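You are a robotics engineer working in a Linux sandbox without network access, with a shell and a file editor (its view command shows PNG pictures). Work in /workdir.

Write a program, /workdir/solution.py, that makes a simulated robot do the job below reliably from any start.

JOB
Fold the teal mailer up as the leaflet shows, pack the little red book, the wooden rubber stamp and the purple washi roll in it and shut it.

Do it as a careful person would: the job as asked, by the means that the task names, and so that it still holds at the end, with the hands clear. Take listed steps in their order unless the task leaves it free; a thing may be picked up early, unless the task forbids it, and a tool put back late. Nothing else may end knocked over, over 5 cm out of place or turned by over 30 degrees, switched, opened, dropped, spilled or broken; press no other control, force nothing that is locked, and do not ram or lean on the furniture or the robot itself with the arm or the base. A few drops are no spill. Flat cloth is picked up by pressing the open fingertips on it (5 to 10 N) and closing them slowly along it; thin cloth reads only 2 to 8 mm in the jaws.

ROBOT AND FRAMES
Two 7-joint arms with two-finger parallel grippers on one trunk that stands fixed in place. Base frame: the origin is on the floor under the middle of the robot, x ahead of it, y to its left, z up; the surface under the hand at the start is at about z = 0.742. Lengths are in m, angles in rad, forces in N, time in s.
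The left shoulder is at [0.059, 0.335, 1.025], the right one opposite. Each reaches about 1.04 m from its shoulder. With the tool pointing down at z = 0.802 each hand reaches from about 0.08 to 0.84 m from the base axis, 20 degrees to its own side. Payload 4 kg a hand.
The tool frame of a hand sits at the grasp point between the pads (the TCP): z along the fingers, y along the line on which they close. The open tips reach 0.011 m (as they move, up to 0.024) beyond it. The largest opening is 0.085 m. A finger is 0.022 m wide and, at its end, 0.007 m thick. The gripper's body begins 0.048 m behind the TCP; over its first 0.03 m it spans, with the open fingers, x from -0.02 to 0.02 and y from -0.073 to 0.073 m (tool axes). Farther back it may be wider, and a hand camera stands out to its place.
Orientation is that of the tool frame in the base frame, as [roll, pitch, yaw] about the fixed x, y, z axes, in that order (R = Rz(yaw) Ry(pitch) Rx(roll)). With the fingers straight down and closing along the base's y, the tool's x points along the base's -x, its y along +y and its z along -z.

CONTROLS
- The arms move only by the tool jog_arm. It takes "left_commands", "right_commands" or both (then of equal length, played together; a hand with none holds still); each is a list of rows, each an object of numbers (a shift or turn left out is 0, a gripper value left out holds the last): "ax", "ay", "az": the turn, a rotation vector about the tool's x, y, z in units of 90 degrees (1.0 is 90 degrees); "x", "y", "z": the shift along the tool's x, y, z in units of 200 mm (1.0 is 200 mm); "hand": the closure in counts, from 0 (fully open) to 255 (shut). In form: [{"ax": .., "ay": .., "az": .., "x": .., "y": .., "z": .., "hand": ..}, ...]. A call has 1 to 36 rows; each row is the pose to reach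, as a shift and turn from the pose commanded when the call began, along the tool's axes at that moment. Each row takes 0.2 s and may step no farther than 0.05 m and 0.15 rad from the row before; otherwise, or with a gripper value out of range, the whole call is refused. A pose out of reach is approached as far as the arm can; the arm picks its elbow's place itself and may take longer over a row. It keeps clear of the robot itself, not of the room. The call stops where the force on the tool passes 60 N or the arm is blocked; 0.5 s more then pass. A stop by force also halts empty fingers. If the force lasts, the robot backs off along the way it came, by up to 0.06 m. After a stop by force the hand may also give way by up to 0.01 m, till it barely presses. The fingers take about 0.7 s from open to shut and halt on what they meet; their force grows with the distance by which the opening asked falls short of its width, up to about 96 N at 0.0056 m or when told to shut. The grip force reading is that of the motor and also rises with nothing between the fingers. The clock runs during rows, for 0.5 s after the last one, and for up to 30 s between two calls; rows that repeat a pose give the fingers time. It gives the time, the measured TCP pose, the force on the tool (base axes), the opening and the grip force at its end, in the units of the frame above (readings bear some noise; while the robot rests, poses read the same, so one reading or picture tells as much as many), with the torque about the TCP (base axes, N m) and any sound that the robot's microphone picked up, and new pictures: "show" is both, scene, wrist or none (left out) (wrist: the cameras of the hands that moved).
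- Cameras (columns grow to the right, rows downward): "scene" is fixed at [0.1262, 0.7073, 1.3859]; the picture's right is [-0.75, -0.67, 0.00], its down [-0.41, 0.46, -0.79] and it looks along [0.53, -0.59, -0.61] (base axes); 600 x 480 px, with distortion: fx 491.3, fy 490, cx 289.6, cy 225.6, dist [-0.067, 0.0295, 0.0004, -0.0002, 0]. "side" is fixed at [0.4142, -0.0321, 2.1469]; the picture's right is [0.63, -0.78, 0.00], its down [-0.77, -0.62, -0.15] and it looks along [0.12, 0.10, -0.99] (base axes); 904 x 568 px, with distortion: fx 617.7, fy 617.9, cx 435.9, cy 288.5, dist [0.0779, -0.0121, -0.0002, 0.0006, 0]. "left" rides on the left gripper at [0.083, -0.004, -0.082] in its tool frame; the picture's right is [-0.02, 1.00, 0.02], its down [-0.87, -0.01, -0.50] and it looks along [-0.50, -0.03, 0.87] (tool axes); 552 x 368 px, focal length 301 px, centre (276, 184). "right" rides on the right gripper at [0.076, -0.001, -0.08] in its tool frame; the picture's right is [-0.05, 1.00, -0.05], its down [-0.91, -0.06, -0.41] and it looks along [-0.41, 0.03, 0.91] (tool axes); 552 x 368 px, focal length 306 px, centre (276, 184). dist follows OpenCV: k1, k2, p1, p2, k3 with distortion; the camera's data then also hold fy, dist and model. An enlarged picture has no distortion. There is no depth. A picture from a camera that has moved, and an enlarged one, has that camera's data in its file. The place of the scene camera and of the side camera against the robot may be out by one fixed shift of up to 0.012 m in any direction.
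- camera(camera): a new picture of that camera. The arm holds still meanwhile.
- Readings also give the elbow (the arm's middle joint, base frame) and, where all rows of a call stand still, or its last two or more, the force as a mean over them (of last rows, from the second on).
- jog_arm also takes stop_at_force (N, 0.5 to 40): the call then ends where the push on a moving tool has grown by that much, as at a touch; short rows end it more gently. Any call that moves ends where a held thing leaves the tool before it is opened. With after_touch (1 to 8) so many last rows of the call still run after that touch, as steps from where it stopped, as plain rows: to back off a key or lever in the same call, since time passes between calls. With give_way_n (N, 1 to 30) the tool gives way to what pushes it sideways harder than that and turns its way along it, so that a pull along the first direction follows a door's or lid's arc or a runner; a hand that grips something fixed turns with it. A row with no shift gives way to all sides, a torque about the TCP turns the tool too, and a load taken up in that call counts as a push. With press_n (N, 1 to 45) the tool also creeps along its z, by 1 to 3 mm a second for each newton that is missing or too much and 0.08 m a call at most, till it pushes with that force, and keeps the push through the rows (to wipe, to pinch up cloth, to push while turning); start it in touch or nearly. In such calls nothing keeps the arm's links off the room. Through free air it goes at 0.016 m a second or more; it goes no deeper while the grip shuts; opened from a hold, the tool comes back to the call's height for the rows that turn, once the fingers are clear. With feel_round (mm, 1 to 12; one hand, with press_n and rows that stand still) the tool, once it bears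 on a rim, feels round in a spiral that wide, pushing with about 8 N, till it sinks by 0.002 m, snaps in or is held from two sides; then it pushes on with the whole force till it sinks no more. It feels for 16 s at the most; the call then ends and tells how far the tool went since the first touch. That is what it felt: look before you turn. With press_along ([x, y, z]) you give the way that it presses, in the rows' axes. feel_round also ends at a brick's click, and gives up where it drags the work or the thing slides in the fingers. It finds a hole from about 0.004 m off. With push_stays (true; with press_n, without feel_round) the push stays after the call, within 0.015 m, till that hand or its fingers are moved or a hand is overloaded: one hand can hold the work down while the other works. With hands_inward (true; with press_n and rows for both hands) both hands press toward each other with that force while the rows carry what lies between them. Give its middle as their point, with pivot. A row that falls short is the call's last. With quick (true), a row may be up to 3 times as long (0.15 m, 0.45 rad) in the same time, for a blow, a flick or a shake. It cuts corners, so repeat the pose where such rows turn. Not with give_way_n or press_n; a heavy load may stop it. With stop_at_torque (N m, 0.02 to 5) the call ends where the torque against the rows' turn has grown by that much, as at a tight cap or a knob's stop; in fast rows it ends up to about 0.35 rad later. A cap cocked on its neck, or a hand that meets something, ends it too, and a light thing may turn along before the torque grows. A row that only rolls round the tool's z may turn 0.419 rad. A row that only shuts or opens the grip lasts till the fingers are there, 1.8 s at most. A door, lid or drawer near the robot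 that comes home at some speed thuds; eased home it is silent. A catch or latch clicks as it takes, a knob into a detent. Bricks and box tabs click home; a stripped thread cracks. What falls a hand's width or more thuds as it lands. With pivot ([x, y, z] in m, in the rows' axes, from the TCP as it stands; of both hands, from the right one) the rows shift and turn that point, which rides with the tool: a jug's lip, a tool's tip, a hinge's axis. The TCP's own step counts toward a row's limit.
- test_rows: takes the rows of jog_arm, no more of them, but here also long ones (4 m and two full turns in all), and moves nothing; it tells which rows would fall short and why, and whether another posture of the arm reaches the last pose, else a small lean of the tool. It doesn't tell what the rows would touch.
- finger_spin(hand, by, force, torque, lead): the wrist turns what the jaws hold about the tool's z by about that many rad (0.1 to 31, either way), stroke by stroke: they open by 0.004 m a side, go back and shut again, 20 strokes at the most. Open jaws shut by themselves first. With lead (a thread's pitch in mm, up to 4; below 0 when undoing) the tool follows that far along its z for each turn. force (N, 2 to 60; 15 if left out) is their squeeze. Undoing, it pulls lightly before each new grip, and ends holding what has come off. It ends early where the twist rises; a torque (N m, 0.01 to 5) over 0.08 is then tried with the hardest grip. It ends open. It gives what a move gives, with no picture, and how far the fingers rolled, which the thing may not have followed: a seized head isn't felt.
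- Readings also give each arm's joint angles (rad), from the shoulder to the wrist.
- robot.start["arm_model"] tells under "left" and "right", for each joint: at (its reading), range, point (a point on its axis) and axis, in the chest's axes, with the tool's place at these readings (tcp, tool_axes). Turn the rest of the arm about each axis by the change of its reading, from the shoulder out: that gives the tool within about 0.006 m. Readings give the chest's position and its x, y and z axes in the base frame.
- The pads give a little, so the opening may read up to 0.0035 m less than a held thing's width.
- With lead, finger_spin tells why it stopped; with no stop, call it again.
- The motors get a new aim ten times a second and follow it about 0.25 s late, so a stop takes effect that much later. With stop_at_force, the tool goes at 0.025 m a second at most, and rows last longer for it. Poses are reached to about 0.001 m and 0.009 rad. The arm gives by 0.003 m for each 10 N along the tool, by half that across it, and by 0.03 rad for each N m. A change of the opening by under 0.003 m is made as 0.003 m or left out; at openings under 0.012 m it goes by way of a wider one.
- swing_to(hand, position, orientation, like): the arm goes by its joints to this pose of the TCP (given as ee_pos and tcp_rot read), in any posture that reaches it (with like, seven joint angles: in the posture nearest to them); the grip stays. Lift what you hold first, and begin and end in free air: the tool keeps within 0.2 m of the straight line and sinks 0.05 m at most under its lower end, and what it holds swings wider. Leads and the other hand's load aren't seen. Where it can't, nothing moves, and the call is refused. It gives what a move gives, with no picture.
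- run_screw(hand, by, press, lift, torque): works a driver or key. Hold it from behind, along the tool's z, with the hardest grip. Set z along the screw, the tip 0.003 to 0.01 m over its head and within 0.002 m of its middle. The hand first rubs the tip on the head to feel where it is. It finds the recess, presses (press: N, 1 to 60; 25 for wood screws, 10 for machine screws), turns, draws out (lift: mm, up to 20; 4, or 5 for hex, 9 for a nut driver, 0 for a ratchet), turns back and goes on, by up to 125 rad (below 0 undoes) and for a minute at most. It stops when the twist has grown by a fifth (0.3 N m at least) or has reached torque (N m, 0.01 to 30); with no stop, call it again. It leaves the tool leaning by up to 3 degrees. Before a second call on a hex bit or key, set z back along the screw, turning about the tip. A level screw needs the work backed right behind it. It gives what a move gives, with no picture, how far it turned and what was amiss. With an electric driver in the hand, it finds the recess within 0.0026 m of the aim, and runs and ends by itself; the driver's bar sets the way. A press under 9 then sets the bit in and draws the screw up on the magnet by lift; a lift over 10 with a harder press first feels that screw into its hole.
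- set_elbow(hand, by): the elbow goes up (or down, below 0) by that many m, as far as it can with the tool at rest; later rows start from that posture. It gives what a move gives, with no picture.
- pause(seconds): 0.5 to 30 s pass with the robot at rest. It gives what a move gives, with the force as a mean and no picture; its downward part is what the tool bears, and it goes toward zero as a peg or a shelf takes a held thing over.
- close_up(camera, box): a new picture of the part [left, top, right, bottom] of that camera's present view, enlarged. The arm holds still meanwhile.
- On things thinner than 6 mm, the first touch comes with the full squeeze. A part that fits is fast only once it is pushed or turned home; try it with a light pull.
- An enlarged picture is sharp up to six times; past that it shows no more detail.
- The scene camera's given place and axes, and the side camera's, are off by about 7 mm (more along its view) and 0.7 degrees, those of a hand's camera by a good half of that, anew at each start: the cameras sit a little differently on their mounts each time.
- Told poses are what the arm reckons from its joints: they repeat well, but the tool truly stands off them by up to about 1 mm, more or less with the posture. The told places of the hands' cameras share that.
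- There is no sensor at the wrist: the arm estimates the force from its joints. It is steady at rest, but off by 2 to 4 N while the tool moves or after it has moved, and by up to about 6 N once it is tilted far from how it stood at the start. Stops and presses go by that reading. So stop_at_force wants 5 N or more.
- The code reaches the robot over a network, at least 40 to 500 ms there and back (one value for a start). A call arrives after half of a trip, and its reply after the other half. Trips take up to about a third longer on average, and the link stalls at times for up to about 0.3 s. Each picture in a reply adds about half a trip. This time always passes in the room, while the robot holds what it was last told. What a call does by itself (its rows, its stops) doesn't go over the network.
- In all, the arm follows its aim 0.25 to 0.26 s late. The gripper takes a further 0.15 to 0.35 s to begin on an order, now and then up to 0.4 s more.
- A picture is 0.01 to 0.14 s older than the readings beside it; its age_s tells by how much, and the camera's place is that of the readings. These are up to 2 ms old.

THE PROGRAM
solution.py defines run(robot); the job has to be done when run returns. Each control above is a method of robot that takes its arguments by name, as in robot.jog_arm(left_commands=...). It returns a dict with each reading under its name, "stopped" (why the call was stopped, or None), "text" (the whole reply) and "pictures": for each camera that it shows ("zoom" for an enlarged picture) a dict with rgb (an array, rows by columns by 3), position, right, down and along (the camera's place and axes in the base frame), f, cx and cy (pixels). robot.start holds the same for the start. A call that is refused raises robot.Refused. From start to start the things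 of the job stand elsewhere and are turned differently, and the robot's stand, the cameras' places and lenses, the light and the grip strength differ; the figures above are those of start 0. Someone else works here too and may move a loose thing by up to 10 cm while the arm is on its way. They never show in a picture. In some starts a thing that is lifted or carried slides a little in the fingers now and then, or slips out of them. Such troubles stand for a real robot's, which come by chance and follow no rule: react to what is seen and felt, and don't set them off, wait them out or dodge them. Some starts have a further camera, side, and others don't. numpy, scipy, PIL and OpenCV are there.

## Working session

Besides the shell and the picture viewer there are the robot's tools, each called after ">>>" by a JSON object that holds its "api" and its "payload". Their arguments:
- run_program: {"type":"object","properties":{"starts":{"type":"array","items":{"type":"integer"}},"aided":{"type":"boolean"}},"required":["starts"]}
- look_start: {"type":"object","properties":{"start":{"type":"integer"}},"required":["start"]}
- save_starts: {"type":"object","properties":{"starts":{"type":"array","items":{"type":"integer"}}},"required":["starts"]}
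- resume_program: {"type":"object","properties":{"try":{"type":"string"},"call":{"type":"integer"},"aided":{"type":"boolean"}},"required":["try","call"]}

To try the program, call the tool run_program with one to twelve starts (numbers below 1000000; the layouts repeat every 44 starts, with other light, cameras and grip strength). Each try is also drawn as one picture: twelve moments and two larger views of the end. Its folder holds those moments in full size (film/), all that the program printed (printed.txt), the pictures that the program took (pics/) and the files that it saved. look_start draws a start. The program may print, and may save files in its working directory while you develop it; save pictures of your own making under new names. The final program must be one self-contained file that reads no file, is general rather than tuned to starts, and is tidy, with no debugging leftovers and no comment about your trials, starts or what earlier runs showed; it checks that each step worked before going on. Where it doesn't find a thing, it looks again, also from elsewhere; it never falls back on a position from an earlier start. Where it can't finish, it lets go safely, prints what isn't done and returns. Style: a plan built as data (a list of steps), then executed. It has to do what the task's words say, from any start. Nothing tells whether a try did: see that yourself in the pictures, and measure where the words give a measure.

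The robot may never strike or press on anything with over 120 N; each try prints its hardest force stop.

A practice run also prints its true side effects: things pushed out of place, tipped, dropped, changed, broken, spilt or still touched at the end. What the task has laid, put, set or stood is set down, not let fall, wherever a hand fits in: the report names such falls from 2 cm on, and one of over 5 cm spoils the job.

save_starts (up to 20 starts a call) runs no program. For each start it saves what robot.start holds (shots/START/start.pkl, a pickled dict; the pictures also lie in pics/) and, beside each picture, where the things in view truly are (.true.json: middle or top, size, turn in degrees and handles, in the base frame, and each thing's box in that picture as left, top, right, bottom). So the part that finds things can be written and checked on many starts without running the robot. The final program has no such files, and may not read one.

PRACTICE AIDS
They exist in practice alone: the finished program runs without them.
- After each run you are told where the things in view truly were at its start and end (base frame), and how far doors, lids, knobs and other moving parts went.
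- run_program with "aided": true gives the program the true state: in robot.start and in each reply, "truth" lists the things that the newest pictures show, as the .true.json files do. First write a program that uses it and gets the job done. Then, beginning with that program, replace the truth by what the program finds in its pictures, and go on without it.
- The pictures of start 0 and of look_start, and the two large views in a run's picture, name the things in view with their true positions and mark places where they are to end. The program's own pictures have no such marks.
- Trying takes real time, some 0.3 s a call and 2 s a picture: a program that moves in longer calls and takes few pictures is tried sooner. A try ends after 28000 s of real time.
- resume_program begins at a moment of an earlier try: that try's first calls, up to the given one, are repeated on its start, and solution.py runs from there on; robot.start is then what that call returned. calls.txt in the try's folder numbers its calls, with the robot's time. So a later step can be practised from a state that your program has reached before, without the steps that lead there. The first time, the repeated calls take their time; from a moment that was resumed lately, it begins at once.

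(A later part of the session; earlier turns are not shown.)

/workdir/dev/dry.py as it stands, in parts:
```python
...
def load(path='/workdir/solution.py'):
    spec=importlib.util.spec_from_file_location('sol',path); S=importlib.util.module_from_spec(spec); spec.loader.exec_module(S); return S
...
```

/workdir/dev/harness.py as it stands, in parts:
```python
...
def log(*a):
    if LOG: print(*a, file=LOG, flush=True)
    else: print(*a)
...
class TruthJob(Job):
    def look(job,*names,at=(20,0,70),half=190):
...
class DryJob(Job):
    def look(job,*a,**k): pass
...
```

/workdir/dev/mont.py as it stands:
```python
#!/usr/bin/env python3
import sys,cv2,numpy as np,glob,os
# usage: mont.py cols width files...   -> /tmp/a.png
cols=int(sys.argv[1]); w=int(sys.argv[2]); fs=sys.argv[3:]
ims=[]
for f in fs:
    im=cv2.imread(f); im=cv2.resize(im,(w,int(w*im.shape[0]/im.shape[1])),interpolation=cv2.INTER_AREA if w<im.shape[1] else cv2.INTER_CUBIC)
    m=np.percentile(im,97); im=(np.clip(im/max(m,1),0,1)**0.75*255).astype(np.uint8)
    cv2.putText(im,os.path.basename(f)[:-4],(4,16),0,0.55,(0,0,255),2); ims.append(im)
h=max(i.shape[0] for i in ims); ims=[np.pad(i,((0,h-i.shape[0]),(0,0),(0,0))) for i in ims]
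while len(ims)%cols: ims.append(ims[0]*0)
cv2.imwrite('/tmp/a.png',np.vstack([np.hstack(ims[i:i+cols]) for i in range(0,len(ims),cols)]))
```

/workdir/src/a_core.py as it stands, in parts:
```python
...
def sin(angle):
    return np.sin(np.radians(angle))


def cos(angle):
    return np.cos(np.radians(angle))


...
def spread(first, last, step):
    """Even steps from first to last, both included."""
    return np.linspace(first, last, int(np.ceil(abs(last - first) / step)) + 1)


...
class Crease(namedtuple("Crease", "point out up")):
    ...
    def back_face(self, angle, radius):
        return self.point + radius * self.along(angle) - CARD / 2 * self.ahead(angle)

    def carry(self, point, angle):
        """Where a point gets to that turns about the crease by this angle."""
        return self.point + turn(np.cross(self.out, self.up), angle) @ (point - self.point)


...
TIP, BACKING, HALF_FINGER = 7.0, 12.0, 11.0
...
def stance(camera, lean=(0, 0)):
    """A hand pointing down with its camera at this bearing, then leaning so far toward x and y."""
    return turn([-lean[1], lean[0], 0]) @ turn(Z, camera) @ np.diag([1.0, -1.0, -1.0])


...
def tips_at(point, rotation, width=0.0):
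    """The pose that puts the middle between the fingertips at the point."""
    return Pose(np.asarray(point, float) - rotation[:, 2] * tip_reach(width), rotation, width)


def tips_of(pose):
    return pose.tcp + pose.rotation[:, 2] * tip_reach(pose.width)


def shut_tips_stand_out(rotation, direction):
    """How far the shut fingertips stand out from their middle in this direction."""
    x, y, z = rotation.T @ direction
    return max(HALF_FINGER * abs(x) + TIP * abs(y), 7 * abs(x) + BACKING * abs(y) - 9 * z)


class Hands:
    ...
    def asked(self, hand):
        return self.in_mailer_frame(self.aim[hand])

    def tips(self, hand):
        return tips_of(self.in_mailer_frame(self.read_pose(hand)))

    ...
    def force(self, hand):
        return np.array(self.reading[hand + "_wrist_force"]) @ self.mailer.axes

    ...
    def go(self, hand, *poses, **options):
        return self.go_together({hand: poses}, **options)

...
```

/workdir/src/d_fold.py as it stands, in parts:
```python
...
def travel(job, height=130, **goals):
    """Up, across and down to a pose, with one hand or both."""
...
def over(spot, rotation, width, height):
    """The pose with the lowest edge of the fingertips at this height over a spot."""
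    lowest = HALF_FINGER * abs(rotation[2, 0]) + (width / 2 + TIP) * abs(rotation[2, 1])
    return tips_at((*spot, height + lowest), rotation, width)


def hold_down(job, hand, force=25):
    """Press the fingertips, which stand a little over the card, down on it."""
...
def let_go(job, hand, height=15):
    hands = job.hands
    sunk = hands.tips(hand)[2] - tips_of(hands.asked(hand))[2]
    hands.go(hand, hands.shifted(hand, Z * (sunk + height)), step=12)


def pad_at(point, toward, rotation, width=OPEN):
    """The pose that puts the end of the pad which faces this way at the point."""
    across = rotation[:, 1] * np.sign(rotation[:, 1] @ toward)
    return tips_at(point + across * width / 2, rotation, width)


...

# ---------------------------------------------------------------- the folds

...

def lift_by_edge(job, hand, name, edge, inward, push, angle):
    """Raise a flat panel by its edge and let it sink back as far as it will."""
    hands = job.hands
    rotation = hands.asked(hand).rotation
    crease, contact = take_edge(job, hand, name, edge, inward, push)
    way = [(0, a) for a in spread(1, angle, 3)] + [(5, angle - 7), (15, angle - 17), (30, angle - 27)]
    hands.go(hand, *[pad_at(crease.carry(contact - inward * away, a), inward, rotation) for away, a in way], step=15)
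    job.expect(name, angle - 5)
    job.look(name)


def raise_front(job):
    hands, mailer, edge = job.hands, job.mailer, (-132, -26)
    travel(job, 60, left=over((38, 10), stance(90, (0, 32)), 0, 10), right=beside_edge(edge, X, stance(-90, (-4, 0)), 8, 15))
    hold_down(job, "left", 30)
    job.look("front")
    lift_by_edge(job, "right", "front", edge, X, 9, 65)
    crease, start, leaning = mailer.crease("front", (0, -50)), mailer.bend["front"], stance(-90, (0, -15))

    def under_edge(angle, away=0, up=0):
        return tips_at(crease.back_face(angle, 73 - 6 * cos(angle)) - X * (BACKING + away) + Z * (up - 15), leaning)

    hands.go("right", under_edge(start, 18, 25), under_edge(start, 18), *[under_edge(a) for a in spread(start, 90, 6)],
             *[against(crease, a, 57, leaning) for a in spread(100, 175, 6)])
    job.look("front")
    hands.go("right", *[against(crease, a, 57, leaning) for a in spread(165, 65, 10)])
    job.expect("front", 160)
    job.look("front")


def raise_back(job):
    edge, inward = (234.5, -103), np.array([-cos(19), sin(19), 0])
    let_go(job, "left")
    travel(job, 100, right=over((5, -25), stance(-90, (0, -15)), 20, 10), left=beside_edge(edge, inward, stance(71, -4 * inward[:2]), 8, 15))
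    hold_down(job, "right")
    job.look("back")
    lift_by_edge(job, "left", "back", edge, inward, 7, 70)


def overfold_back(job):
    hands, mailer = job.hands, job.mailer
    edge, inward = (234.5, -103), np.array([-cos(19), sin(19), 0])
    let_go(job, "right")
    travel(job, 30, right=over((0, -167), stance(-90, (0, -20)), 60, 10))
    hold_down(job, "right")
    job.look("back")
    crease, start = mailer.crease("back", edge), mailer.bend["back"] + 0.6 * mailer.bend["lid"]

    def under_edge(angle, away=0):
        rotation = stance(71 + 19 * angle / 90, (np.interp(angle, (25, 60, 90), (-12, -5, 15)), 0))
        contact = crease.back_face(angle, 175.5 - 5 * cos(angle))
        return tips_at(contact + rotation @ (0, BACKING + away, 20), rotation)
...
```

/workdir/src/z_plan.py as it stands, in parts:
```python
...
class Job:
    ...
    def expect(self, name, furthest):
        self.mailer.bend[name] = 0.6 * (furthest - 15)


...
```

View /tmp/a.png

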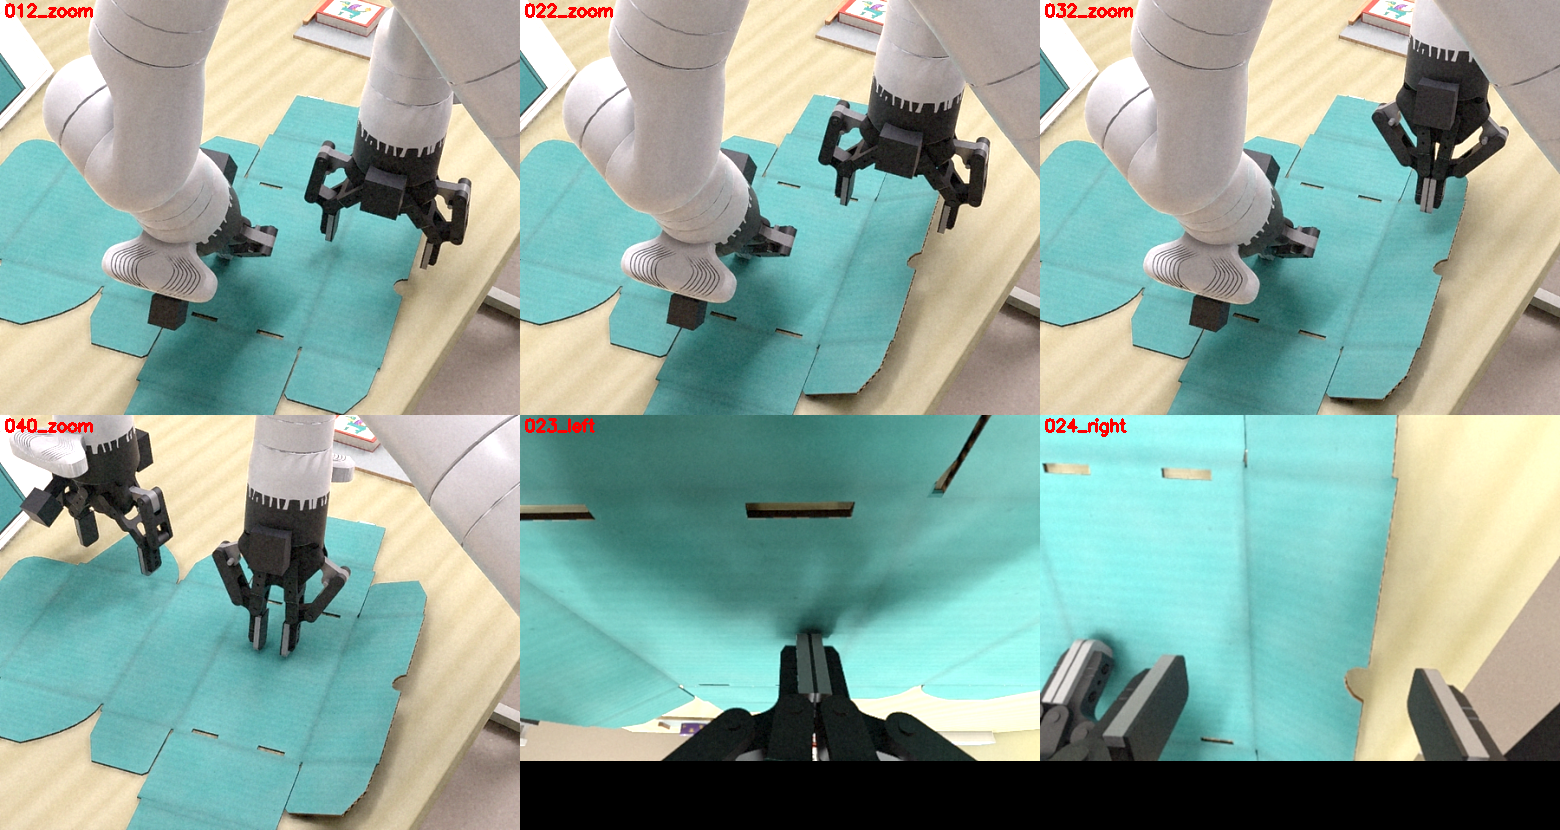

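```bash
cd /workdir && python3 - <<'E'
s=open('src/d_fold.py').read()
a=s.index('def pad_at'); b=s.index('# ---------------------------------------------------------------- the folds')
s=s[:a]+'''def pad_at(point, toward, rotation, width):
    """The pose that puts the end of the pad which faces this way at the point."""
    across = rotation[:, 1] * np.sign(rotation[:, 1] @ toward)
    return tips_at(point + across * width / 2, rotation, width)


class Edge(namedtuple("Edge", "panel spot inward rotation width")):
    """Where a pad takes a flat panel by a cut edge, and how the hand stands for it."""

    def pad(self, point):
        return pad_at(point, self.inward, self.rotation, self.width)

    def beside(self, gap, height):
        return self.pad(np.append(self.spot, height) - self.inward * gap)


def lift_by_edge(job, hand, edge, push, angle):
    """Press a pad against a cut edge, raise the panel by it and let it sink back as far as it will."""
    hands, inward = job.hands, edge.inward
    hands.go(hand, edge.beside(6, -0.8), edge.beside(3, -0.8), step=5)
    free, depth = hands.force(hand), -3.0
    for _ in range(8):
        missing = push - (free - hands.force(hand)) @ inward
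        if missing < 1:
            break
        depth += np.clip(0.9 * missing, 2, 7)
        hands.go(hand, edge.beside(-depth, -0.8), step=3)
    given = depth + (hands.tips(hand) - tips_of(hands.asked(hand))) @ inward
    crease = job.mailer.crease(edge.panel, edge.spot)
    crease = crease._replace(point=crease.point + inward * given)
    contact = np.append(edge.spot, -0.5) + inward * depth
    way = [(0, a) for a in spread(1, angle, 3)] + [(5, angle - 7), (15, angle - 17), (30, angle - 27)]
    hands.go(hand, *[edge.pad(crease.carry(contact - inward * away, a)) for away, a in way], step=15)
    job.expect(edge.panel, angle - 5)


def against(crease, angle, radius, rotation):
    """The pose in which the shut fingertips bear on a panel's back."""
    ahead = crease.ahead(angle)
    return tips_at(crease.back_face(angle, radius) - ahead * shut_tips_stand_out(rotation, ahead), rotation)


def behind_edge(crease, angle, radius, overlap):
    """Where a pad's end is that overlaps a rising panel's edge, and bears on its back once it is past upright."""
    if angle < 90:
        return crease.back_face(angle, radius) - overlap * Z
    return crease.back_face(angle, radius - overlap)


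'''+s[b:]
a=s.index('def lift_by_edge(job, hand, name')
s=s[:a]+'''def raise_front(job):
    hands, mailer = job.hands, job.mailer
    edge = Edge("front", (-132, -30), X, stance(-90, (-7, 0)), 45)
    travel(job, 60, left=over((38, 12), stance(90, (0, 32)), 0, 10), right=edge.beside(8, 15))
    hold_down(job, "left", 30)
    job.look("front")
    lift_by_edge(job, "right", edge, 9, 65)
    job.look("front")
    crease, start = mailer.crease("front", edge.spot), mailer.bend["front"]

    def push(angle, away=0):
        part = np.interp(angle, (40, 100), (0, 1))
        tip = behind_edge(crease, angle, 70, 12) - X * away - Y * 12 * part
        return pad_at(tip, X, stance(-90, (-7, -17 * part)), edge.width)

    hands.go("right", push(start, 14), push(start, 3), *[push(a) for a in spread(start, 175, 6)], step=20)
    job.look("front")
    hands.go("right", *[push(a) for a in spread(165, 65, 10)])
    job.expect("front", 163)
    job.look("front")


def raise_back(job):
    hands, mailer = job.hands, job.mailer
    inward = np.array([-cos(19), -sin(19), 0])
    edge = Edge("back", (234.5, 103), inward, stance(109, -7 * inward[:2]), 45)
    let_go(job, "left")
    travel(job, 100, right=over((-12, 0), stance(-90, (0, -25)), 0, 10), left=edge.beside(8, 15))
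    hold_down(job, "right")
    job.look("back")
    lift_by_edge(job, "left", edge, 6, 50)
    job.look("back")
    crease, start = mailer.crease("back", edge.spot), mailer.bend["back"] + 0.6 * mailer.bend["lid"]

    def push(angle, away=0):
        part = np.interp(angle, (25, 70), (0, 1))
        tip = behind_edge(crease, angle, 172, 14) + X * away
        return pad_at(tip, inward, stance(109 - 19 * part, (7, 2 + 23 * part)), edge.width)

    hands.go("left", push(start, 16), push(start, 4), *[push(a) for a in spread(start, 90, 4)], step=20)
    job.look("back")
    hands.go("left", *[push(a) for a in spread(82, 36, 8)], push(36, 15))
    job.expect("back", 88)
    job.look("back")


def overfold_back(job):
    hands, mailer = job.hands, job.mailer
    crease, start = mailer.crease("back", (0, 10)), mailer.bend["back"] + 0.7 * mailer.bend["lid"]

    def by_flap(angle):
        rotation = stance(90, (np.interp(angle, (40, 100), (-10, 10)), 10))
        return pad_at(behind_edge(crease, angle, 251, 18), -X, rotation, 45)

    def on_back(angle, radius):
        return against(crease, angle, radius, stance(90, (10, 10)))

    let_go(job, "right")
    travel(job, 100, right=over((0, -169), stance(-90, (0, -20)), 70, 10), left=by_flap(start - 8))
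    hold_down(job, "right")
    job.look("back")
    hands.go("left", *[by_flap(a) for a in spread(start - 8, 135, 6)])
    job.look("back")
    hands.go("left", *[pad_at(crease.back_face(a, r), -X, stance(90, (0, 10)), 45) for a, r in ((135, 200), (135, 150))])
'''
open('src/d_fold.py','w').write(s)
E
dev/b2; python3 dev/dry.py 476 219 20 2 4
```

```text
2 raise the front wall
  t= 11.5 l n= 4 floor:-2(pad-1@1)
  t= 12.8 l n= 2 floor:0(pad-1@0)
  t= 14.7 r n= 5 front:3(pad-1@3)
  t= 16.2 r n= 3 front:-1(pad1@0)
  t= 17.5 r n= 2 front:-2(pad1@0)
  t= 24.0 r n=28 front:-3(pad1@0)
  t= 30.7 r n=29 front:-4(pad1@4) floor:1(pad1@28)
3 raise the back wall
  t= 35.3 l n= 3 floor:0(pad-1@0)
  t= 38.2 l+r n=10 front:-6(link1@9)
  t= 39.9 r n= 4 floor:-1(pad-1@1) front:-7(link1@0)
  t= 41.2 r n= 2 floor:1(pad-1@0) front:-7(link1@0)
  t= 43.1 l n= 5 lid:3(pad-1@3) left wing:3(pad-1@3)
  t= 44.4 l n= 2 lid:3(pad-1@0) left wing:-1(pad1@0)
  t= 45.5 l n= 1 lid:3(pad-1@0) left wing:-2(pad1@0)
  t= 51.6 l n=26 lid:3(pad1@0) left wing:-1(pad1@0)
  t= 56.9 l n=22 lid:-2(pad-1@1) left wing:-5(pad1@4)
4 raise the back wall
  t= 60.9 r n= 3 floor:1(pad-1@0) front:-7(link1@0)
  t= 63.8 l+r n=10 lid:-4(pad-1@0) left wing:-5(pad-1@0) flap:-6(inner1@2)
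  t= 65.5 r n= 4 right top:-1(pad-1@1) right inner:-1(pad-1@1) right outer:1(pad-1@1)
  t= 66.8 r n= 2 right outer:3(pad-1@0) right top:0(pad-1@0) right inner:0(pad-1@0)
  t= 71.3 l n=18 flap:-4(backing-1@0)
time 73.0
```

```bash
cd /workdir && python3 - <<'E'
s=open('src/d_fold.py').read()
s=s.replace('right=over((-12, 0), stance(-90, (0, -25)), 0, 10), left=edge.beside(8, 15))','right=over((-15, 5), stance(180, (0, -15)), 0, 10), left=edge.beside(8, 15))')
a=s.index('def overfold_back')
s=s[:a]+'''def overfold_back(job):
    hands, mailer = job.hands, job.mailer
    crease, start = mailer.crease("back", (0, 10)), mailer.bend["back"] + 0.7 * mailer.bend["lid"]

    def leaning(angle):
        return stance(90, (np.interp(angle, (40, 100, 130, 160), (-5, 20, 20, 0)), 10))

    def by_flap(angle, away=(0, 0, 0)):
        return tips_at(behind_edge(crease, angle, 251, 18) + BACKING * X + away, leaning(angle))

    def on_back(angle, radius):
        return against(crease, angle, radius, leaning(angle))

    let_go(job, "right")
    travel(job, 100, right=over((0, -169), stance(180, (0, 0)), 70, 10), left=by_flap(start, (30, 110, -50)))
    hold_down(job, "right")
    job.look("back")
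    hands.go("left", by_flap(start, (30, 0, 0)), *[by_flap(a) for a in spread(start, 90, 6)],
             *[on_back(a, 233) for a in spread(96, 126, 6)], on_back(128, 140), on_back(128, 60))
    job.look("back")
    hands.go("left", *[on_back(a, 60) for a in spread(134, 175, 6)])
    job.look("back")
    hands.go("left", *[on_back(a, 60) for a in spread(165, 125, 10)], on_back(120, 140), *[on_back(a, 233) for a in spread(116, 68, 8)])
    job.expect("back", 163)
    job.look("back")
'''
s=s.replace('right=over((0, -169), stance(180, (0, 0)), 70, 10)','right=over((0, -169), stance(-90, (0, -20)), 70, 10)')
open('src/d_fold.py','w').write(s)
E
dev/b2; python3 dev/dry.py 476 219 20 3 4; dev/d4 2 4
```

```text
3 raise the back wall
  t= 35.3 l n= 3 floor:0(pad-1@0)
  t= 46.6 r n= 4 floor:-1(pad-1@1)
  t= 47.9 r n= 2 floor:1(pad-1@0)
  t= 49.8 l n= 5 lid:3(pad-1@3) left wing:3(pad-1@3)
  t= 51.1 l n= 2 lid:3(pad-1@0) left wing:-1(pad1@0)
  t= 52.2 l n= 1 lid:3(pad-1@0) left wing:-2(pad1@0)
  t= 58.3 l n=26 lid:3(pad1@0) left wing:-1(pad1@0)
  t= 63.6 l n=22 lid:-2(pad-1@1) left wing:-5(pad1@4)
4 raise the back wall
  t= 67.6 r n= 3 floor:1(pad-1@0)
  t= 75.7 l+r n=36 lid:-4(pad-1@0) left wing:-5(pad-1@0) flap:4(inner-1@11)
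  t= 79.1 r n= 4 right top:-1(pad-1@1) right inner:-1(pad-1@1) right outer:1(pad-1@1)
  t= 80.4 r n= 2 right outer:3(pad-1@0) right top:0(pad-1@0) right inner:0(pad-1@0)
  t= 86.1 l n=24 flap:-4(backing-1@4)
time 92.7
-- 410 210 20
-- 410 320 17
-- 505 215 18
-- 470 310 20
```

```bash
cd /workdir && python3 - <<'E'
s=open('src/d_fold.py').read()
s=s.replace('''    def push(angle, away=0):
        part = np.interp(angle, (25, 70), (0, 1))
        tip = behind_edge(crease, angle, 172, 14) + X * away''','''    def push(angle, away=0, up=0):
        part = np.interp(angle, (25, 70), (0, 1))
        tip = behind_edge(crease, angle, 172, 14) + (away, 0, up)''')
s=s.replace('spread(82, 36, 8)], push(36, 15))','spread(82, 48, 8)], push(48, 22, 30))')
open('src/d_fold.py','w').write(s)
E
dev/b2; python3 dev/dry.py 476 219 20 4 4; python3 - <<'E'
import json,glob
for s in range(20):
    T={t['name']:t for t in json.load(open(f'/workdir/shots/{s}/pics/000_scene.true.json'))} if glob.glob(f'/workdir/shots/{s}/pics/000_scene.true.json') else None
    if T is None: print(s,glob.glob(f'/workdir/shots/{s}/pics/*')); break
    m=T.get('teal mailer'); print(s,m['centre'],(m['yaw']+90+180)%360-180, 'side' if glob.glob(f'/workdir/shots/{s}/pics/*side.png') else '')
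E
```

```text
4 raise the back wall
  t= 67.4 r n= 3 floor:1(pad-1@0)
  t= 78.9 r n= 4 right top:-1(pad-1@1) right inner:-1(pad-1@1) right outer:1(pad-1@1)
  t= 80.2 r n= 2 right outer:3(pad-1@0) right top:0(pad-1@0) right inner:0(pad-1@0)
  t= 85.9 l n=24 flap:-4(backing-1@4)
time 92.5
Traceback (most recent call last):
  File "<stdin>", line 3, in <module>
TypeError: string indices must be integers, not 'str'
```

```bash
cd /workdir && python3 - <<'E'
import json,glob
j=json.load(open('/workdir/shots/0/pics/000_scene.true.json')); print(list(j)[:5])
for s in range(20):
    j=json.load(open(f'/workdir/shots/{s}/pics/000_scene.true.json'))
    L=[v for v in j.values() if isinstance(v,list)][0]
    T={t['name']:t for t in L}
    m=T.get('teal mailer'); print(s,m['centre'],(m['yaw']+90+180)%360-180, 'side' if glob.glob(f'/workdir/shots/{s}/pics/*side.png') else '',end=' | ')
E
```

```text
['time_s', 'things']
0 [0.489, 0.172, 0.743] 8.0 side | 1 [0.36, 0.229, 0.746] -4.0 side | 2 [0.419, 0.356, 0.742] 43.0 side | 3 [0.447, 0.3, 0.739] -25.0 side | 4 [0.499, 0.203, 0.739] -26.0 side | 5 [0.394, 0.298, 0.747] -20.0 side | 6 [0.488, 0.225, 0.735] 0.0 side | 7 [0.412, 0.214, 0.746] 13.0 side | 8 [0.394, 0.217, 0.737] 9.0 side | 9 [0.42, 0.274, 0.744] 29.0 side | 10 [0.549, 0.338, 0.745] -30.0 side | 11 [0.436, 0.256, 0.737] 32.0 side | 12 [0.499, 0.275, 0.742] 36.0 side | 13 [0.49, 0.216, 0.737] -4.0 side | 14 [0.502, 0.198, 0.75] 15.0 side | 15 [0.433, 0.219, 0.745] -23.0 side | 16 [0.496, 0.224, 0.745] -5.0 side | 17 [0.342, 0.246, 0.737] -9.0 side | 18 [0.576, 0.203, 0.75] -24.0 side | 19 [0.447, 0.197, 0.748] -11.0 side | 
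```

>>> {"api": "run_program", "payload": {"starts": [16,0,1], "aided": true}}

```text
start 16: the program ran to its end; ended at 126 s after 69 calls; force stops 0; side effects: mailer right roll is still touched; mailer right inner is still touched; picture: runs/022_start16/film.png
truly, at the start (base frame, m): teal mailer middle [0.496, 0.224, 0.745], turned -95.0 degrees; little red book middle [0.649, -0.167, 0.757], turned -172.0 degrees; teal mailer inside top [0.5, 0.224, 0.746], turned -95.0 degrees; wooden rubber stamp middle [0.567, -0.193, 0.758], turned 50.0 degrees; purple washi roll middle [0.487, -0.179, 0.758], turned -75.0 degrees; order board middle [0.565, -0.174, 0.75], turned -80.0 degrees; teal mailer front wall middle [0.402, 0.233, 0.745], turned to 0.0 degrees (shut 90.0, open 0.0); teal mailer back wall middle [0.592, 0.216, 0.745], turned to -0.0 degrees (shut 90.0, open 0.0); teal mailer left outer wall middle [0.509, 0.359, 0.745], turned to -0.0 degrees (shut 90.0, open 0.0); teal mailer left front ear middle [0.414, 0.354, 0.745], turned to -0.0 degrees (shut 90.0, open 0.0); teal mailer right outer wall middle [0.484, 0.09, 0.745], turned to -0.0 degrees (shut 90.0, open 0.0); teal mailer left back ear middle [0.601, 0.337, 0.745], turned to 0.0 degrees (shut 90.0, open 0.0); teal mailer right front ear middle [0.392, 0.112, 0.745], turned to -0.0 degrees (shut 90.0, open 0.0); teal mailer right back ear middle [0.579, 0.095, 0.745], turned to 0.0 degrees (shut 90.0, open 0.0); teal mailer left wall top middle [0.512, 0.399, 0.745], turned to 0.0 degrees (shut 90.0, open 0.0); folded red t-shirt middle [0.673, -0.367, 0.773]
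truly, at the end (base frame, m): teal mailer middle [0.476, 0.219, 0.745], turned -68.0 degrees; little red book middle [0.649, -0.167, 0.757], turned -172.0 degrees; teal mailer inside top [0.48, 0.22, 0.747], turned -68.0 degrees; wooden rubber stamp middle [0.567, -0.193, 0.758], turned 50.0 degrees; purple washi roll middle [0.487, -0.179, 0.758], turned -75.0 degrees; teal mailer right wall top middle [0.543, 0.057, 0.745], turned to -0.3 degrees (shut 90.0, open 0.0); teal mailer right outer wall middle [0.528, 0.094, 0.745], turned to -0.0 degrees (shut 90.0, open 0.0); teal mailer right inner wall middle [0.558, 0.021, 0.745], turned to 0.5 degrees (shut 90.0, open 0.0); teal mailer tuck flap middle [0.559, 0.253, 0.964], turned to 0.8 degrees (shut 90.0, open 0.0); teal mailer right back ear middle [0.586, 0.133, 0.779], turned to -9.1 degrees (shut 90.0, open 0.0); teal mailer right front ear middle [0.446, 0.082, 0.778], turned to -40.8 degrees (shut 90.0, open 0.0); teal mailer lid middle [0.548, 0.248, 0.874], turned to 1.4 degrees (shut 90.0, open 0.0); teal mailer right lid wing middle [0.592, 0.143, 0.874], turned to 0.0 degrees (shut 90.0, open 0.0); teal mailer left lid wing middle [0.504, 0.354, 0.874], turned to 1.0 degrees (shut 90.0, open 0.0); teal mailer back wall middle [0.536, 0.243, 0.781], turned to 81.0 degrees (shut 90.0, open 0.0); teal mailer front wall middle [0.418, 0.194, 0.781], turned to 83.5 degrees (shut 90.0, open 0.0)
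truly, parts that move: teal mailer front wall turns from 90 (shut) to 0 (open) degrees: 0 at the start, 0 to 161.3 on the way, 83.5 at the end; teal mailer back wall turns from 90 (shut) to 0 (open) degrees: -0 at the start, -0 to 147.8 on the way, 81 at the end; teal mailer left outer wall turns from 90 (shut) to 0 (open) degrees: -0 at the start, -0 to -0 on the way, 0 at the end; teal mailer left front ear turns from 90 (shut) to 0 (open) degrees: -0 at the start, -77.7 to -0 on the way, -40.8 at the end; teal mailer right outer wall turns from 90 (shut) to 0 (open) degrees: -0 at the start, -0 to -0 on the way, -0 at the end; teal mailer left back ear turns from 90 (shut) to 0 (open) degrees: 0 at the start, -21.3 to 0.1 on the way, -21.3 at the end; teal mailer right front ear turns from 90 (shut) to 0 (open) degrees: -0 at the start, -77.7 to -0 on the way, -40.8 at the end; teal mailer right back ear turns from 90 (shut) to 0 (open) degrees: 0 at the start, -21.3 to 0 on the way, -9.1 at the end

start 0: the program ran to its end; ended at 120 s after 75 calls; force stops 0; side effects: mailer right roll is still touched; mailer right inner is still touched; picture: runs/022_start0/film.png
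truly, at the start (base frame, m): teal mailer middle [0.489, 0.172, 0.743], turned -82.0 degrees; little red book middle [0.691, -0.164, 0.755], turned -112.0 degrees; teal mailer inside top [0.493, 0.172, 0.745], turned -82.0 degrees; wooden rubber stamp middle [0.609, -0.157, 0.756], turned -76.0 degrees; purple washi roll middle [0.526, -0.159, 0.755], turned 110.0 degrees; teal mailer back wall middle [0.584, 0.185, 0.743], turned to -0.0 degrees (shut 90.0, open 0.0); teal mailer left outer wall middle [0.471, 0.306, 0.743], turned to -0.0 degrees (shut 90.0, open 0.0); teal mailer left back ear middle [0.567, 0.305, 0.743], turned to 0.0 degrees (shut 90.0, open 0.0); teal mailer front wall middle [0.395, 0.159, 0.743], turned to -0.0 degrees (shut 90.0, open 0.0); teal mailer left front ear middle [0.38, 0.28, 0.743], turned to -0.0 degrees (shut 90.0, open 0.0); teal mailer left wall top middle [0.466, 0.345, 0.743], turned to 0.0 degrees (shut 90.0, open 0.0); teal mailer right outer wall middle [0.507, 0.038, 0.743], turned to -0.0 degrees (shut 90.0, open 0.0); teal mailer right back ear middle [0.599, 0.064, 0.743], turned to 0.0 degrees (shut 90.0, open 0.0); teal mailer lid middle [0.677, 0.197, 0.743], turned to -0.0 degrees (shut 90.0, open 0.0); teal mailer left inner wall middle [0.461, 0.384, 0.743], turned to 0.0 degrees (shut 90.0, open 0.0); teal mailer left lid wing middle [0.662, 0.31, 0.743], turned to 0.0 degrees (shut 90.0, open 0.0)
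truly, at the end (base frame, m): teal mailer middle [0.471, 0.211, 0.743], turned -67.0 degrees; little red book middle [0.691, -0.164, 0.755], turned -112.0 degrees; teal mailer inside top [0.474, 0.212, 0.745], turned -67.0 degrees; wooden rubber stamp middle [0.609, -0.157, 0.756], turned -76.0 degrees; purple washi roll middle [0.526, -0.159, 0.755], turned 110.0 degrees; teal mailer right wall top middle [0.54, 0.05, 0.743], turned to -0.2 degrees (shut 90.0, open 0.0); teal mailer right outer wall middle [0.524, 0.087, 0.743], turned to -0.0 degrees (shut 90.0, open 0.0); teal mailer right inner wall middle [0.555, 0.014, 0.743], turned to 0.3 degrees (shut 90.0, open 0.0); teal mailer tuck flap middle [0.568, 0.252, 0.959], turned to 0.8 degrees (shut 90.0, open 0.0); teal mailer right back ear middle [0.581, 0.126, 0.777], turned to -0.9 degrees (shut 90.0, open 0.0); teal mailer right front ear middle [0.445, 0.074, 0.777], turned to -39.2 degrees (shut 90.0, open 0.0); teal mailer lid middle [0.551, 0.245, 0.87], turned to 1.3 degrees (shut 90.0, open 0.0); teal mailer right lid wing middle [0.596, 0.14, 0.87], turned to 0.0 degrees (shut 90.0, open 0.0); teal mailer left lid wing middle [0.505, 0.35, 0.87], turned to 1.1 degrees (shut 90.0, open 0.0); teal mailer front wall middle [0.415, 0.187, 0.779], turned to 87.5 degrees (shut 90.0, open 0.0); teal mailer back wall middle [0.532, 0.237, 0.779], turned to 76.8 degrees (shut 90.0, open 0.0)
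truly, parts that move: teal mailer back wall turns from 90 (shut) to 0 (open) degrees: -0 at the start, -0 to 145 on the way, 76.8 at the end; teal mailer left outer wall turns from 90 (shut) to 0 (open) degrees: -0 at the start, -0 to 0.2 on the way, 0 at the end; teal mailer left back ear turns from 90 (shut) to 0 (open) degrees: 0 at the start, -8.7 to 0 on the way, -8.7 at the end; teal mailer front wall turns from 90 (shut) to 0 (open) degrees: -0 at the start, -0 to 161.1 on the way, 87.5 at the end; teal mailer left front ear turns from 90 (shut) to 0 (open) degrees: -0 at the start, -76.9 to -0 on the way, -39.2 at the end; teal mailer left wall top turns from 90 (shut) to 0 (open) degrees: 0 at the start, 0 to 0 on the way, 0 at the end; teal mailer right outer wall turns from 90 (shut) to 0 (open) degrees: -0 at the start, -0 to 0.2 on the way, -0 at the end; teal mailer right back ear turns from 90 (shut) to 0 (open) degrees: 0 at the start, -8.7 to 0.3 on the way, -0.9 at the end

start 1: the program ran to its end; ended at 97 s after 68 calls; force stops 0; side effects: mailer right inner is still touched; picture: runs/022_start1/film.png
truly, at the start (base frame, m): teal mailer middle [0.36, 0.229, 0.746], turned -94.0 degrees; little red book middle [0.622, -0.112, 0.758], turned -27.0 degrees; teal mailer inside top [0.364, 0.228, 0.747], turned -94.0 degrees; wooden rubber stamp middle [0.436, -0.136, 0.759], turned -70.0 degrees; purple washi roll middle [0.531, -0.139, 0.759], turned -78.0 degrees; order board middle [0.536, -0.122, 0.751], turned -84.0 degrees; teal mailer left back ear middle [0.462, 0.343, 0.746], turned to 0.0 degrees (shut 90.0, open 0.0); teal mailer left lid wing middle [0.557, 0.33, 0.746], turned to 0.0 degrees (shut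 90.0, open 0.0); folded red t-shirt middle [0.655, -0.315, 0.774]; teal mailer back wall middle [0.456, 0.222, 0.746], turned to -0.0 degrees (shut 90.0, open 0.0); teal mailer left outer wall middle [0.369, 0.363, 0.746], turned to -0.0 degrees (shut 90.0, open 0.0); teal mailer lid middle [0.549, 0.216, 0.746], turned to -0.0 degrees (shut 90.0, open 0.0); folded red t-shirt middle [0.662, -0.309, 0.754]; teal mailer left wall top middle [0.372, 0.403, 0.746], turned to 0.0 degrees (shut 90.0, open 0.0); teal mailer left inner wall middle [0.374, 0.442, 0.746], turned to 0.0 degrees (shut 90.0, open 0.0); teal mailer tuck flap middle [0.639, 0.21, 0.746], turned to -0.0 degrees (shut 90.0, open 0.0)
truly, at the end (base frame, m): teal mailer middle [0.372, 0.225, 0.746], turned -63.0 degrees; little red book middle [0.622, -0.112, 0.758], turned -27.0 degrees; teal mailer inside top [0.376, 0.226, 0.747], turned -63.0 degrees; wooden rubber stamp middle [0.436, -0.136, 0.759], turned -70.0 degrees; purple washi roll middle [0.531, -0.139, 0.759], turned -78.0 degrees; teal mailer right wall top middle [0.452, 0.069, 0.746], turned to -0.1 degrees (shut 90.0, open 0.0); teal mailer right inner wall middle [0.47, 0.034, 0.746], turned to 0.1 degrees (shut 90.0, open 0.0); teal mailer right outer wall middle [0.434, 0.105, 0.746], turned to 0.0 degrees (shut 90.0, open 0.0); teal mailer right back ear middle [0.491, 0.15, 0.778], turned to -4.6 degrees (shut 90.0, open 0.0); teal mailer tuck flap middle [0.482, 0.281, 0.957], turned to 0.8 degrees (shut 90.0, open 0.0); teal mailer right front ear middle [0.354, 0.085, 0.778], turned to -37.0 degrees (shut 90.0, open 0.0); teal mailer right lid wing middle [0.511, 0.168, 0.87], turned to 0.0 degrees (shut 90.0, open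 0.0); teal mailer lid middle [0.459, 0.27, 0.87], turned to 1.2 degrees (shut 90.0, open 0.0); teal mailer back wall middle [0.435, 0.257, 0.781], turned to 72.1 degrees (shut 90.0, open 0.0); teal mailer front wall middle [0.315, 0.195, 0.781], turned to 82.0 degrees (shut 90.0, open 0.0); order board middle [0.536, -0.122, 0.751], turned -84.0 degrees
truly, parts that move: teal mailer left back ear turns from 90 (shut) to 0 (open) degrees: 0 at the start, -18.4 to 0.1 on the way, -18.2 at the end; teal mailer left lid wing turns from 90 (shut) to 0 (open) degrees: 0 at the start, 0 to 2.9 on the way, 1.2 at the end; teal mailer back wall turns from 90 (shut) to 0 (open) degrees: -0 at the start, -0 to 148.2 on the way, 72.1 at the end; teal mailer left outer wall turns from 90 (shut) to 0 (open) degrees: -0 at the start, -0 to -0 on the way, 0 at the end; teal mailer lid turns from 90 (shut) to 0 (open) degrees: -0 at the start, -2.1 to 8.6 on the way, 1.2 at the end; teal mailer left wall top turns from 90 (shut) to 0 (open) degrees: 0 at the start, 0 to 0 on the way, 0 at the end; teal mailer left inner wall turns from 90 (shut) to 0 (open) degrees: 0 at the start, 0 to 0 on the way, 0 at the end; teal mailer tuck flap turns from 90 (shut) to 0 (open) degrees: -0 at the start, -0 to 0.8 on the way, 0.8 at the end
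```

```bash
cd /workdir; for i in 22 23 24; do dev/l $i | grep -E "start|LOOK|==|!|Failed|Error"; done
```

```text
022_start0 022_start1 022_start16
== 0 find the blank
0   LOOK moved(496.4 224.2 -5.1) z0 tilt 0 
== 1 turn the blank to face the robot
5   LOOK moved(-20.3 -8.2 24.4) z0 tilt 0 
== 2 raise the front wall
11   LOOK moved(0.1 -0.1 -0.0) z0 tilt 0 
18   LOOK moved(3.2 -0.7 0.5) z0 tilt 0 front=24
22   LOOK moved(2.0 -0.9 1.1) z0 tilt 0 front=161 lfe=-78 rfe=-78
26   LOOK moved(0.0 0.0 0.0) z0 tilt 0 front=90 lfe=-41 rfe=-41
== 3 raise the back wall
34   LOOK moved(-0.6 1.3 0.0) z0 tilt 0 front=90 lfe=-41 rfe=-41
41   LOOK moved(0.1 0.4 0.2) z0 tilt 0 front=90 back=9 lid=-2 lfe=-41 rfe=-41
45   LOOK moved(-0.7 0.5 0.2) z0 tilt 0 front=90 back=85 lid=8 lfe=-41 lw=3 rfe=-41
49   LOOK moved(0.0 0.0 0.0) z0 tilt 0 front=90 back=36 lfe=-41 rfe=-41
== 4 raise the back wall
57   LOOK moved(-0.2 -0.6 -0.1) z0 tilt 0 front=90 back=36? lfe=-41? rfe=-41
61   LOOK moved(-0.9 0.2 0.8) z0 tilt 0 front=90 back=125 lfe=-41? rfe=-41
65   LOOK moved(-0.6 0.5 0.0) z0 tilt 0 front=87 back=148 lfe=-41? lbe=-21 rfe=-41 rbe=-21
69   LOOK moved(-1.9 0.4 0.4) z0 tilt 0 front=84 back=81 lfe=-41? lbe=-21? rfe=-41 rbe=-9cut: 022_start0: Is a directory
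cut: 022_start1: Is a directory
ls: cannot access '023_*': No such file or directory
cut: /log.txt: No such file or directory
ls: cannot access '024_*': No such file or directory
cut: /log.txt: No such file or directory
```

```bash
cd /workdir && cat > dev/l <<'E'
#!/bin/bash
# dev/l [start|all] [run]: log of the newest (or numbered) run; all = brief for every start
cd /workdir/runs; r=${2:+$(printf %03d $2)}; r=${r:-$(ls | tail -1 | cut -c1-3)}
if [ "$1" = all ]; then for d in ${r}_*; do echo "# $d"; grep -E "LOOK|!|Failed|Error|NOTE" $d/log.txt | sed 's/   LOOK moved//; s/ z-\?0 tilt 0//' | cut -c1-170; done
else for d in ${r}_start${1:-*}; do echo "# $d"; sed 's/ z-\?0 tilt 0//' $d/log.txt | cut -c1-190; done; fi
E
cat > dev/last <<'E'
#!/bin/bash
# [S=start] dev/last N [cols w suffix] : montage of the last N pictures of the newest run
cd /workdir; d=runs/$(ls runs | grep "start${S:-[0-9]*}\$" | tail -1); dev/mont.py ${2:-3} ${3:-520} $(ls $d/pics/*${4}.png | tail -n $1)
E
python3 - <<'E'
s=open('/workdir/dev/b2').read()
s=s.replace("d=glob.glob(f'runs/{int(a[0]):03d}_*')[0]","r=a[0].split(':'); d=glob.glob(f'runs/{int(r[0]):03d}_start'+(r[1] if len(r)>1 else '*'))[0]")
open('/workdir/dev/b2','w').write(s)
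E
dev/l 16 | sed -n '30,200p'; dev/l all | sed -n 1,40p
```

```text
36 70s lift_by_edge L(212.9 96.5 2.9) e(1.6 1.5 0.8) F(5 1 1) w45.6 rF(-6 -4 22)
37 71s lift_by_edge L(212.7 96.5 2.9) e(3.2 2.2 0.8) F(7 1 0) w45.6 rF(-6 -4 22)
38 77s lift_by_edge L(221.4 104.6 80.7) e(-1.0 0.5 0.1) F(-0 1 -0) w45.2 rF(-6 -4 22)
41   LOOK moved(0.1 0.4 0.2) front=90 back=9 lid=-2 lfe=-41 rfe=-41
42 85s raise_back L(37.8 103.5 162.9) e(-0.4 -0.0 0.7) F(1 -1 -0) w45.2 rF(-6 -3 21)
45   LOOK moved(-0.7 0.5 0.2) front=90 back=85 lid=8 lfe=-41 lw=3 rfe=-41
46 89s raise_back L(174.7 100.4 147.9) e(-0.4 0.6 -0.0) F(1 -0 -0) w45.2 rF(-6 -3 21)
49   LOOK moved(0.0 0.0 0.0) front=90 back=36 lfe=-41 rfe=-41
== 4 raise the back wall
50 92s let_go R(-14.1 3.4 18.2) e(-0.3 0.5 0.5) F(0 -1 0) w0.0
51 101s travel L(298.9 120.0 101.4) e(-0.3 0.7 0.1) F(-1 0 -0) w0.0 R(-0.7 -162.9 99.3) e(-0.3 0.7 -0.0) F(-1 1 -0) w66.5
52 103s travel L(302.7 120.6 82.4) e(-0.2 0.6 -0.1) F(0 1 0) w0.0 R(-0.4 -168.1 14.1) e(-0.4 0.8 0.2) F(1 -0 0) w70.3
53 104s hold_down R(1.3 -167.9 6.4) e(1.3 1.1 9.3) F(-4 -1 13) w71.1
54 106s hold_down R(1.6 -167.8 6.0) e(1.7 1.2 15.7) F(-8 -3 24) w71.4
57   LOOK moved(-0.2 -0.6 -0.1) front=90 back=36? lfe=-41? rfe=-41
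58 114s overfold_back L(27.7 11.1 52.7) e(0.6 1.0 -0.2) F(2 -0 2) w0.0 rF(-7 -3 24)
61   LOOK moved(-0.9 0.2 0.8) front=90 back=125 lfe=-41? rfe=-41
62 118s overfold_back L(11.5 10.4 37.4) e(11.3 0.6 26.7) F(7 5 50) w0.0 rF(-5 -2 23)
65   LOOK moved(-0.6 0.5 0.0) front=87 back=148 lfe=-41? lbe=-21 rfe=-41 rbe=-21
66 124s overfold_back L(160.8 10.1 211.9) e(-0.1 0.2 0.2) F(-1 0 -0) w0.0 rF(-6 -2 24)
69   LOOK moved(-1.9 0.4 0.4) front=84 back=81 lfe=-41? lbe=-21? rfe=-41 rbe=-9
# 022_start0
0(489.2 172.0 7.7) 
5(-14.2 31.2 11.3) 
10(0.4 8.3 0.9) 
16(0.6 -0.6 -0.4) 
24(5.6 -0.5 0.7) front=27
28(2.1 -1.8 1.8) front=161 lfe=-77 rfe=-77
32(0.0 0.0 0.0) front=88 lfe=-39 rfe=-39
40(-4.3 3.2 0.2) front=88 lfe=-39 rfe=-39
47(-0.2 0.1 -0.0) front=88 back=9 lid=-2 lfe=-39 rfe=-39
51(-0.8 0.7 0.8) front=88 back=84 lid=8 lfe=-39 lw=2 rfe=-39
55(0.2 -0.1 -0.0) front=88 back=35 lfe=-39 rfe=-39
63(-0.2 -1.0 0.1) front=88 back=35 lfe=-39? rfe=-39
67(-0.7 0.3 -0.1) front=88 back=125 lfe=-39? rfe=-39
71(-2.0 -0.1 0.9) front=88 back=145 lfe=-39? lbe=-9 rfe=-39 rbe=-9
75(2.4 0.7 -0.4) front=88 back=77 lfe=-39? lbe=-9? rfe=-39
# 022_start1
0(360.1 229.1 -4.0) 
5(50.0 6.3 23.3) 
10(0.0 0.0 0.0) 
17(2.8 0.1 1.0) front=24
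21(0.9 -0.3 0.6) front=161 lfe=-77 rfe=-77
25(0.0 0.0 0.0) front=84 lfe=-37 rfe=-37
33(-0.6 0.7 -0.0) front=84 lfe=-37 rfe=-37
40(0.3 0.1 0.3) front=84 back=9 lid=-2 lfe=-37 rfe=-37
44(-0.1 0.3 0.0) front=84 back=85 lid=8 lfe=-37 lw=3 rfe=-37
48(0.1 0.2 -0.1) front=84 back=32 lfe=-37 rfe=-37
56(-12.0 2.8 -2.6) front=80 back=29 lfe=-37? rfe=-37
60(-3.6 -0.0 0.9) front=82 back=122 lfe=-37? rfe=-37
64(-5.6 0.9 1.5) front=82 back=144 lfe=-37? lbe=-18 rfe=-37 rbe=-18
68(-20.5 2.4 6.3) front=82 back=72 lfe=-37? lbe=-18? rfe=-37 rbe=-5
# 022_start16
0(496.4 224.2 -5.1) 
5(-20.3 -8.2 24.4) 
11(0.1 -0.1 -0.0) 
18(3.2 -0.7 0.5) front=24
22(2.0 -0.9 1.1) front=161 lfe=-78 rfe=-78
26(0.0 0.0 0.0) front=90 lfe=-41 rfe=-41
34(-0.6 1.3 0.0) front=90 lfe=-41 rfe=-41
41(0.1 0.4 0.2) front=90 back=9 lid=-2 lfe=-41 rfe=-41
```

```bash
cd /workdir && dev/l 1 | sed -n '/== 4/,$p'; S=1 dev/last 5 3 520 zoom
```

```text
== 4 raise the back wall
49 71s let_go R(-15.1 3.1 16.9) e(-0.4 -0.6 -0.4) F(-0 0 2) w0.0
50 80s travel L(308.5 118.9 101.7) e(-0.3 -0.5 0.4) F(-0 -0 -0) w0.0 R(-0.5 -164.1 99.7) e(-0.2 -0.2 -0.4) F(-1 -0 -1) w69.4
51 81s travel L(312.7 119.6 67.9) e(-0.1 -0.3 -0.3) F(0 0 -1) w0.0 R(0.1 -169.9 13.5) e(0.1 -1.0 -0.1) F(-0 -1 0) w69.4
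52 83s hold_down R(0.4 -169.2 5.6) e(0.6 -0.2 8.7) F(-4 -3 17) w70.4
53 84s hold_down R(0.6 -169.2 5.3) e(0.8 -0.2 13.4) F(-4 -3 24) w70.4
56   LOOK moved(-12.0 2.8 -2.6) front=80 back=29 lfe=-37? rfe=-37
57 90s overfold_back L(28.3 10.2 52.3) e(1.0 0.3 -0.6) F(2 0 0) w0.0 rF(-4 -4 25)
60   LOOK moved(-3.6 -0.0 0.9) front=82 back=122 lfe=-37? rfe=-37
61 92s overfold_back L(9.8 9.4 33.6) e(9.5 -0.5 22.9) F(7 5 53) w0.0 rF(-3 -3 23)
64   LOOK moved(-5.6 0.9 1.5) front=82 back=144 lfe=-37? lbe=-18 rfe=-37 rbe=-18
65 97s overfold_back L(166.9 10.8 238.8) e(5.4 1.0 27.2) F(1 1 -0) w0.0
68   LOOK moved(-20.5 2.4 6.3) front=82 back=72 lfe=-37? lbe=-18? rfe=-37 rbe=-5
```

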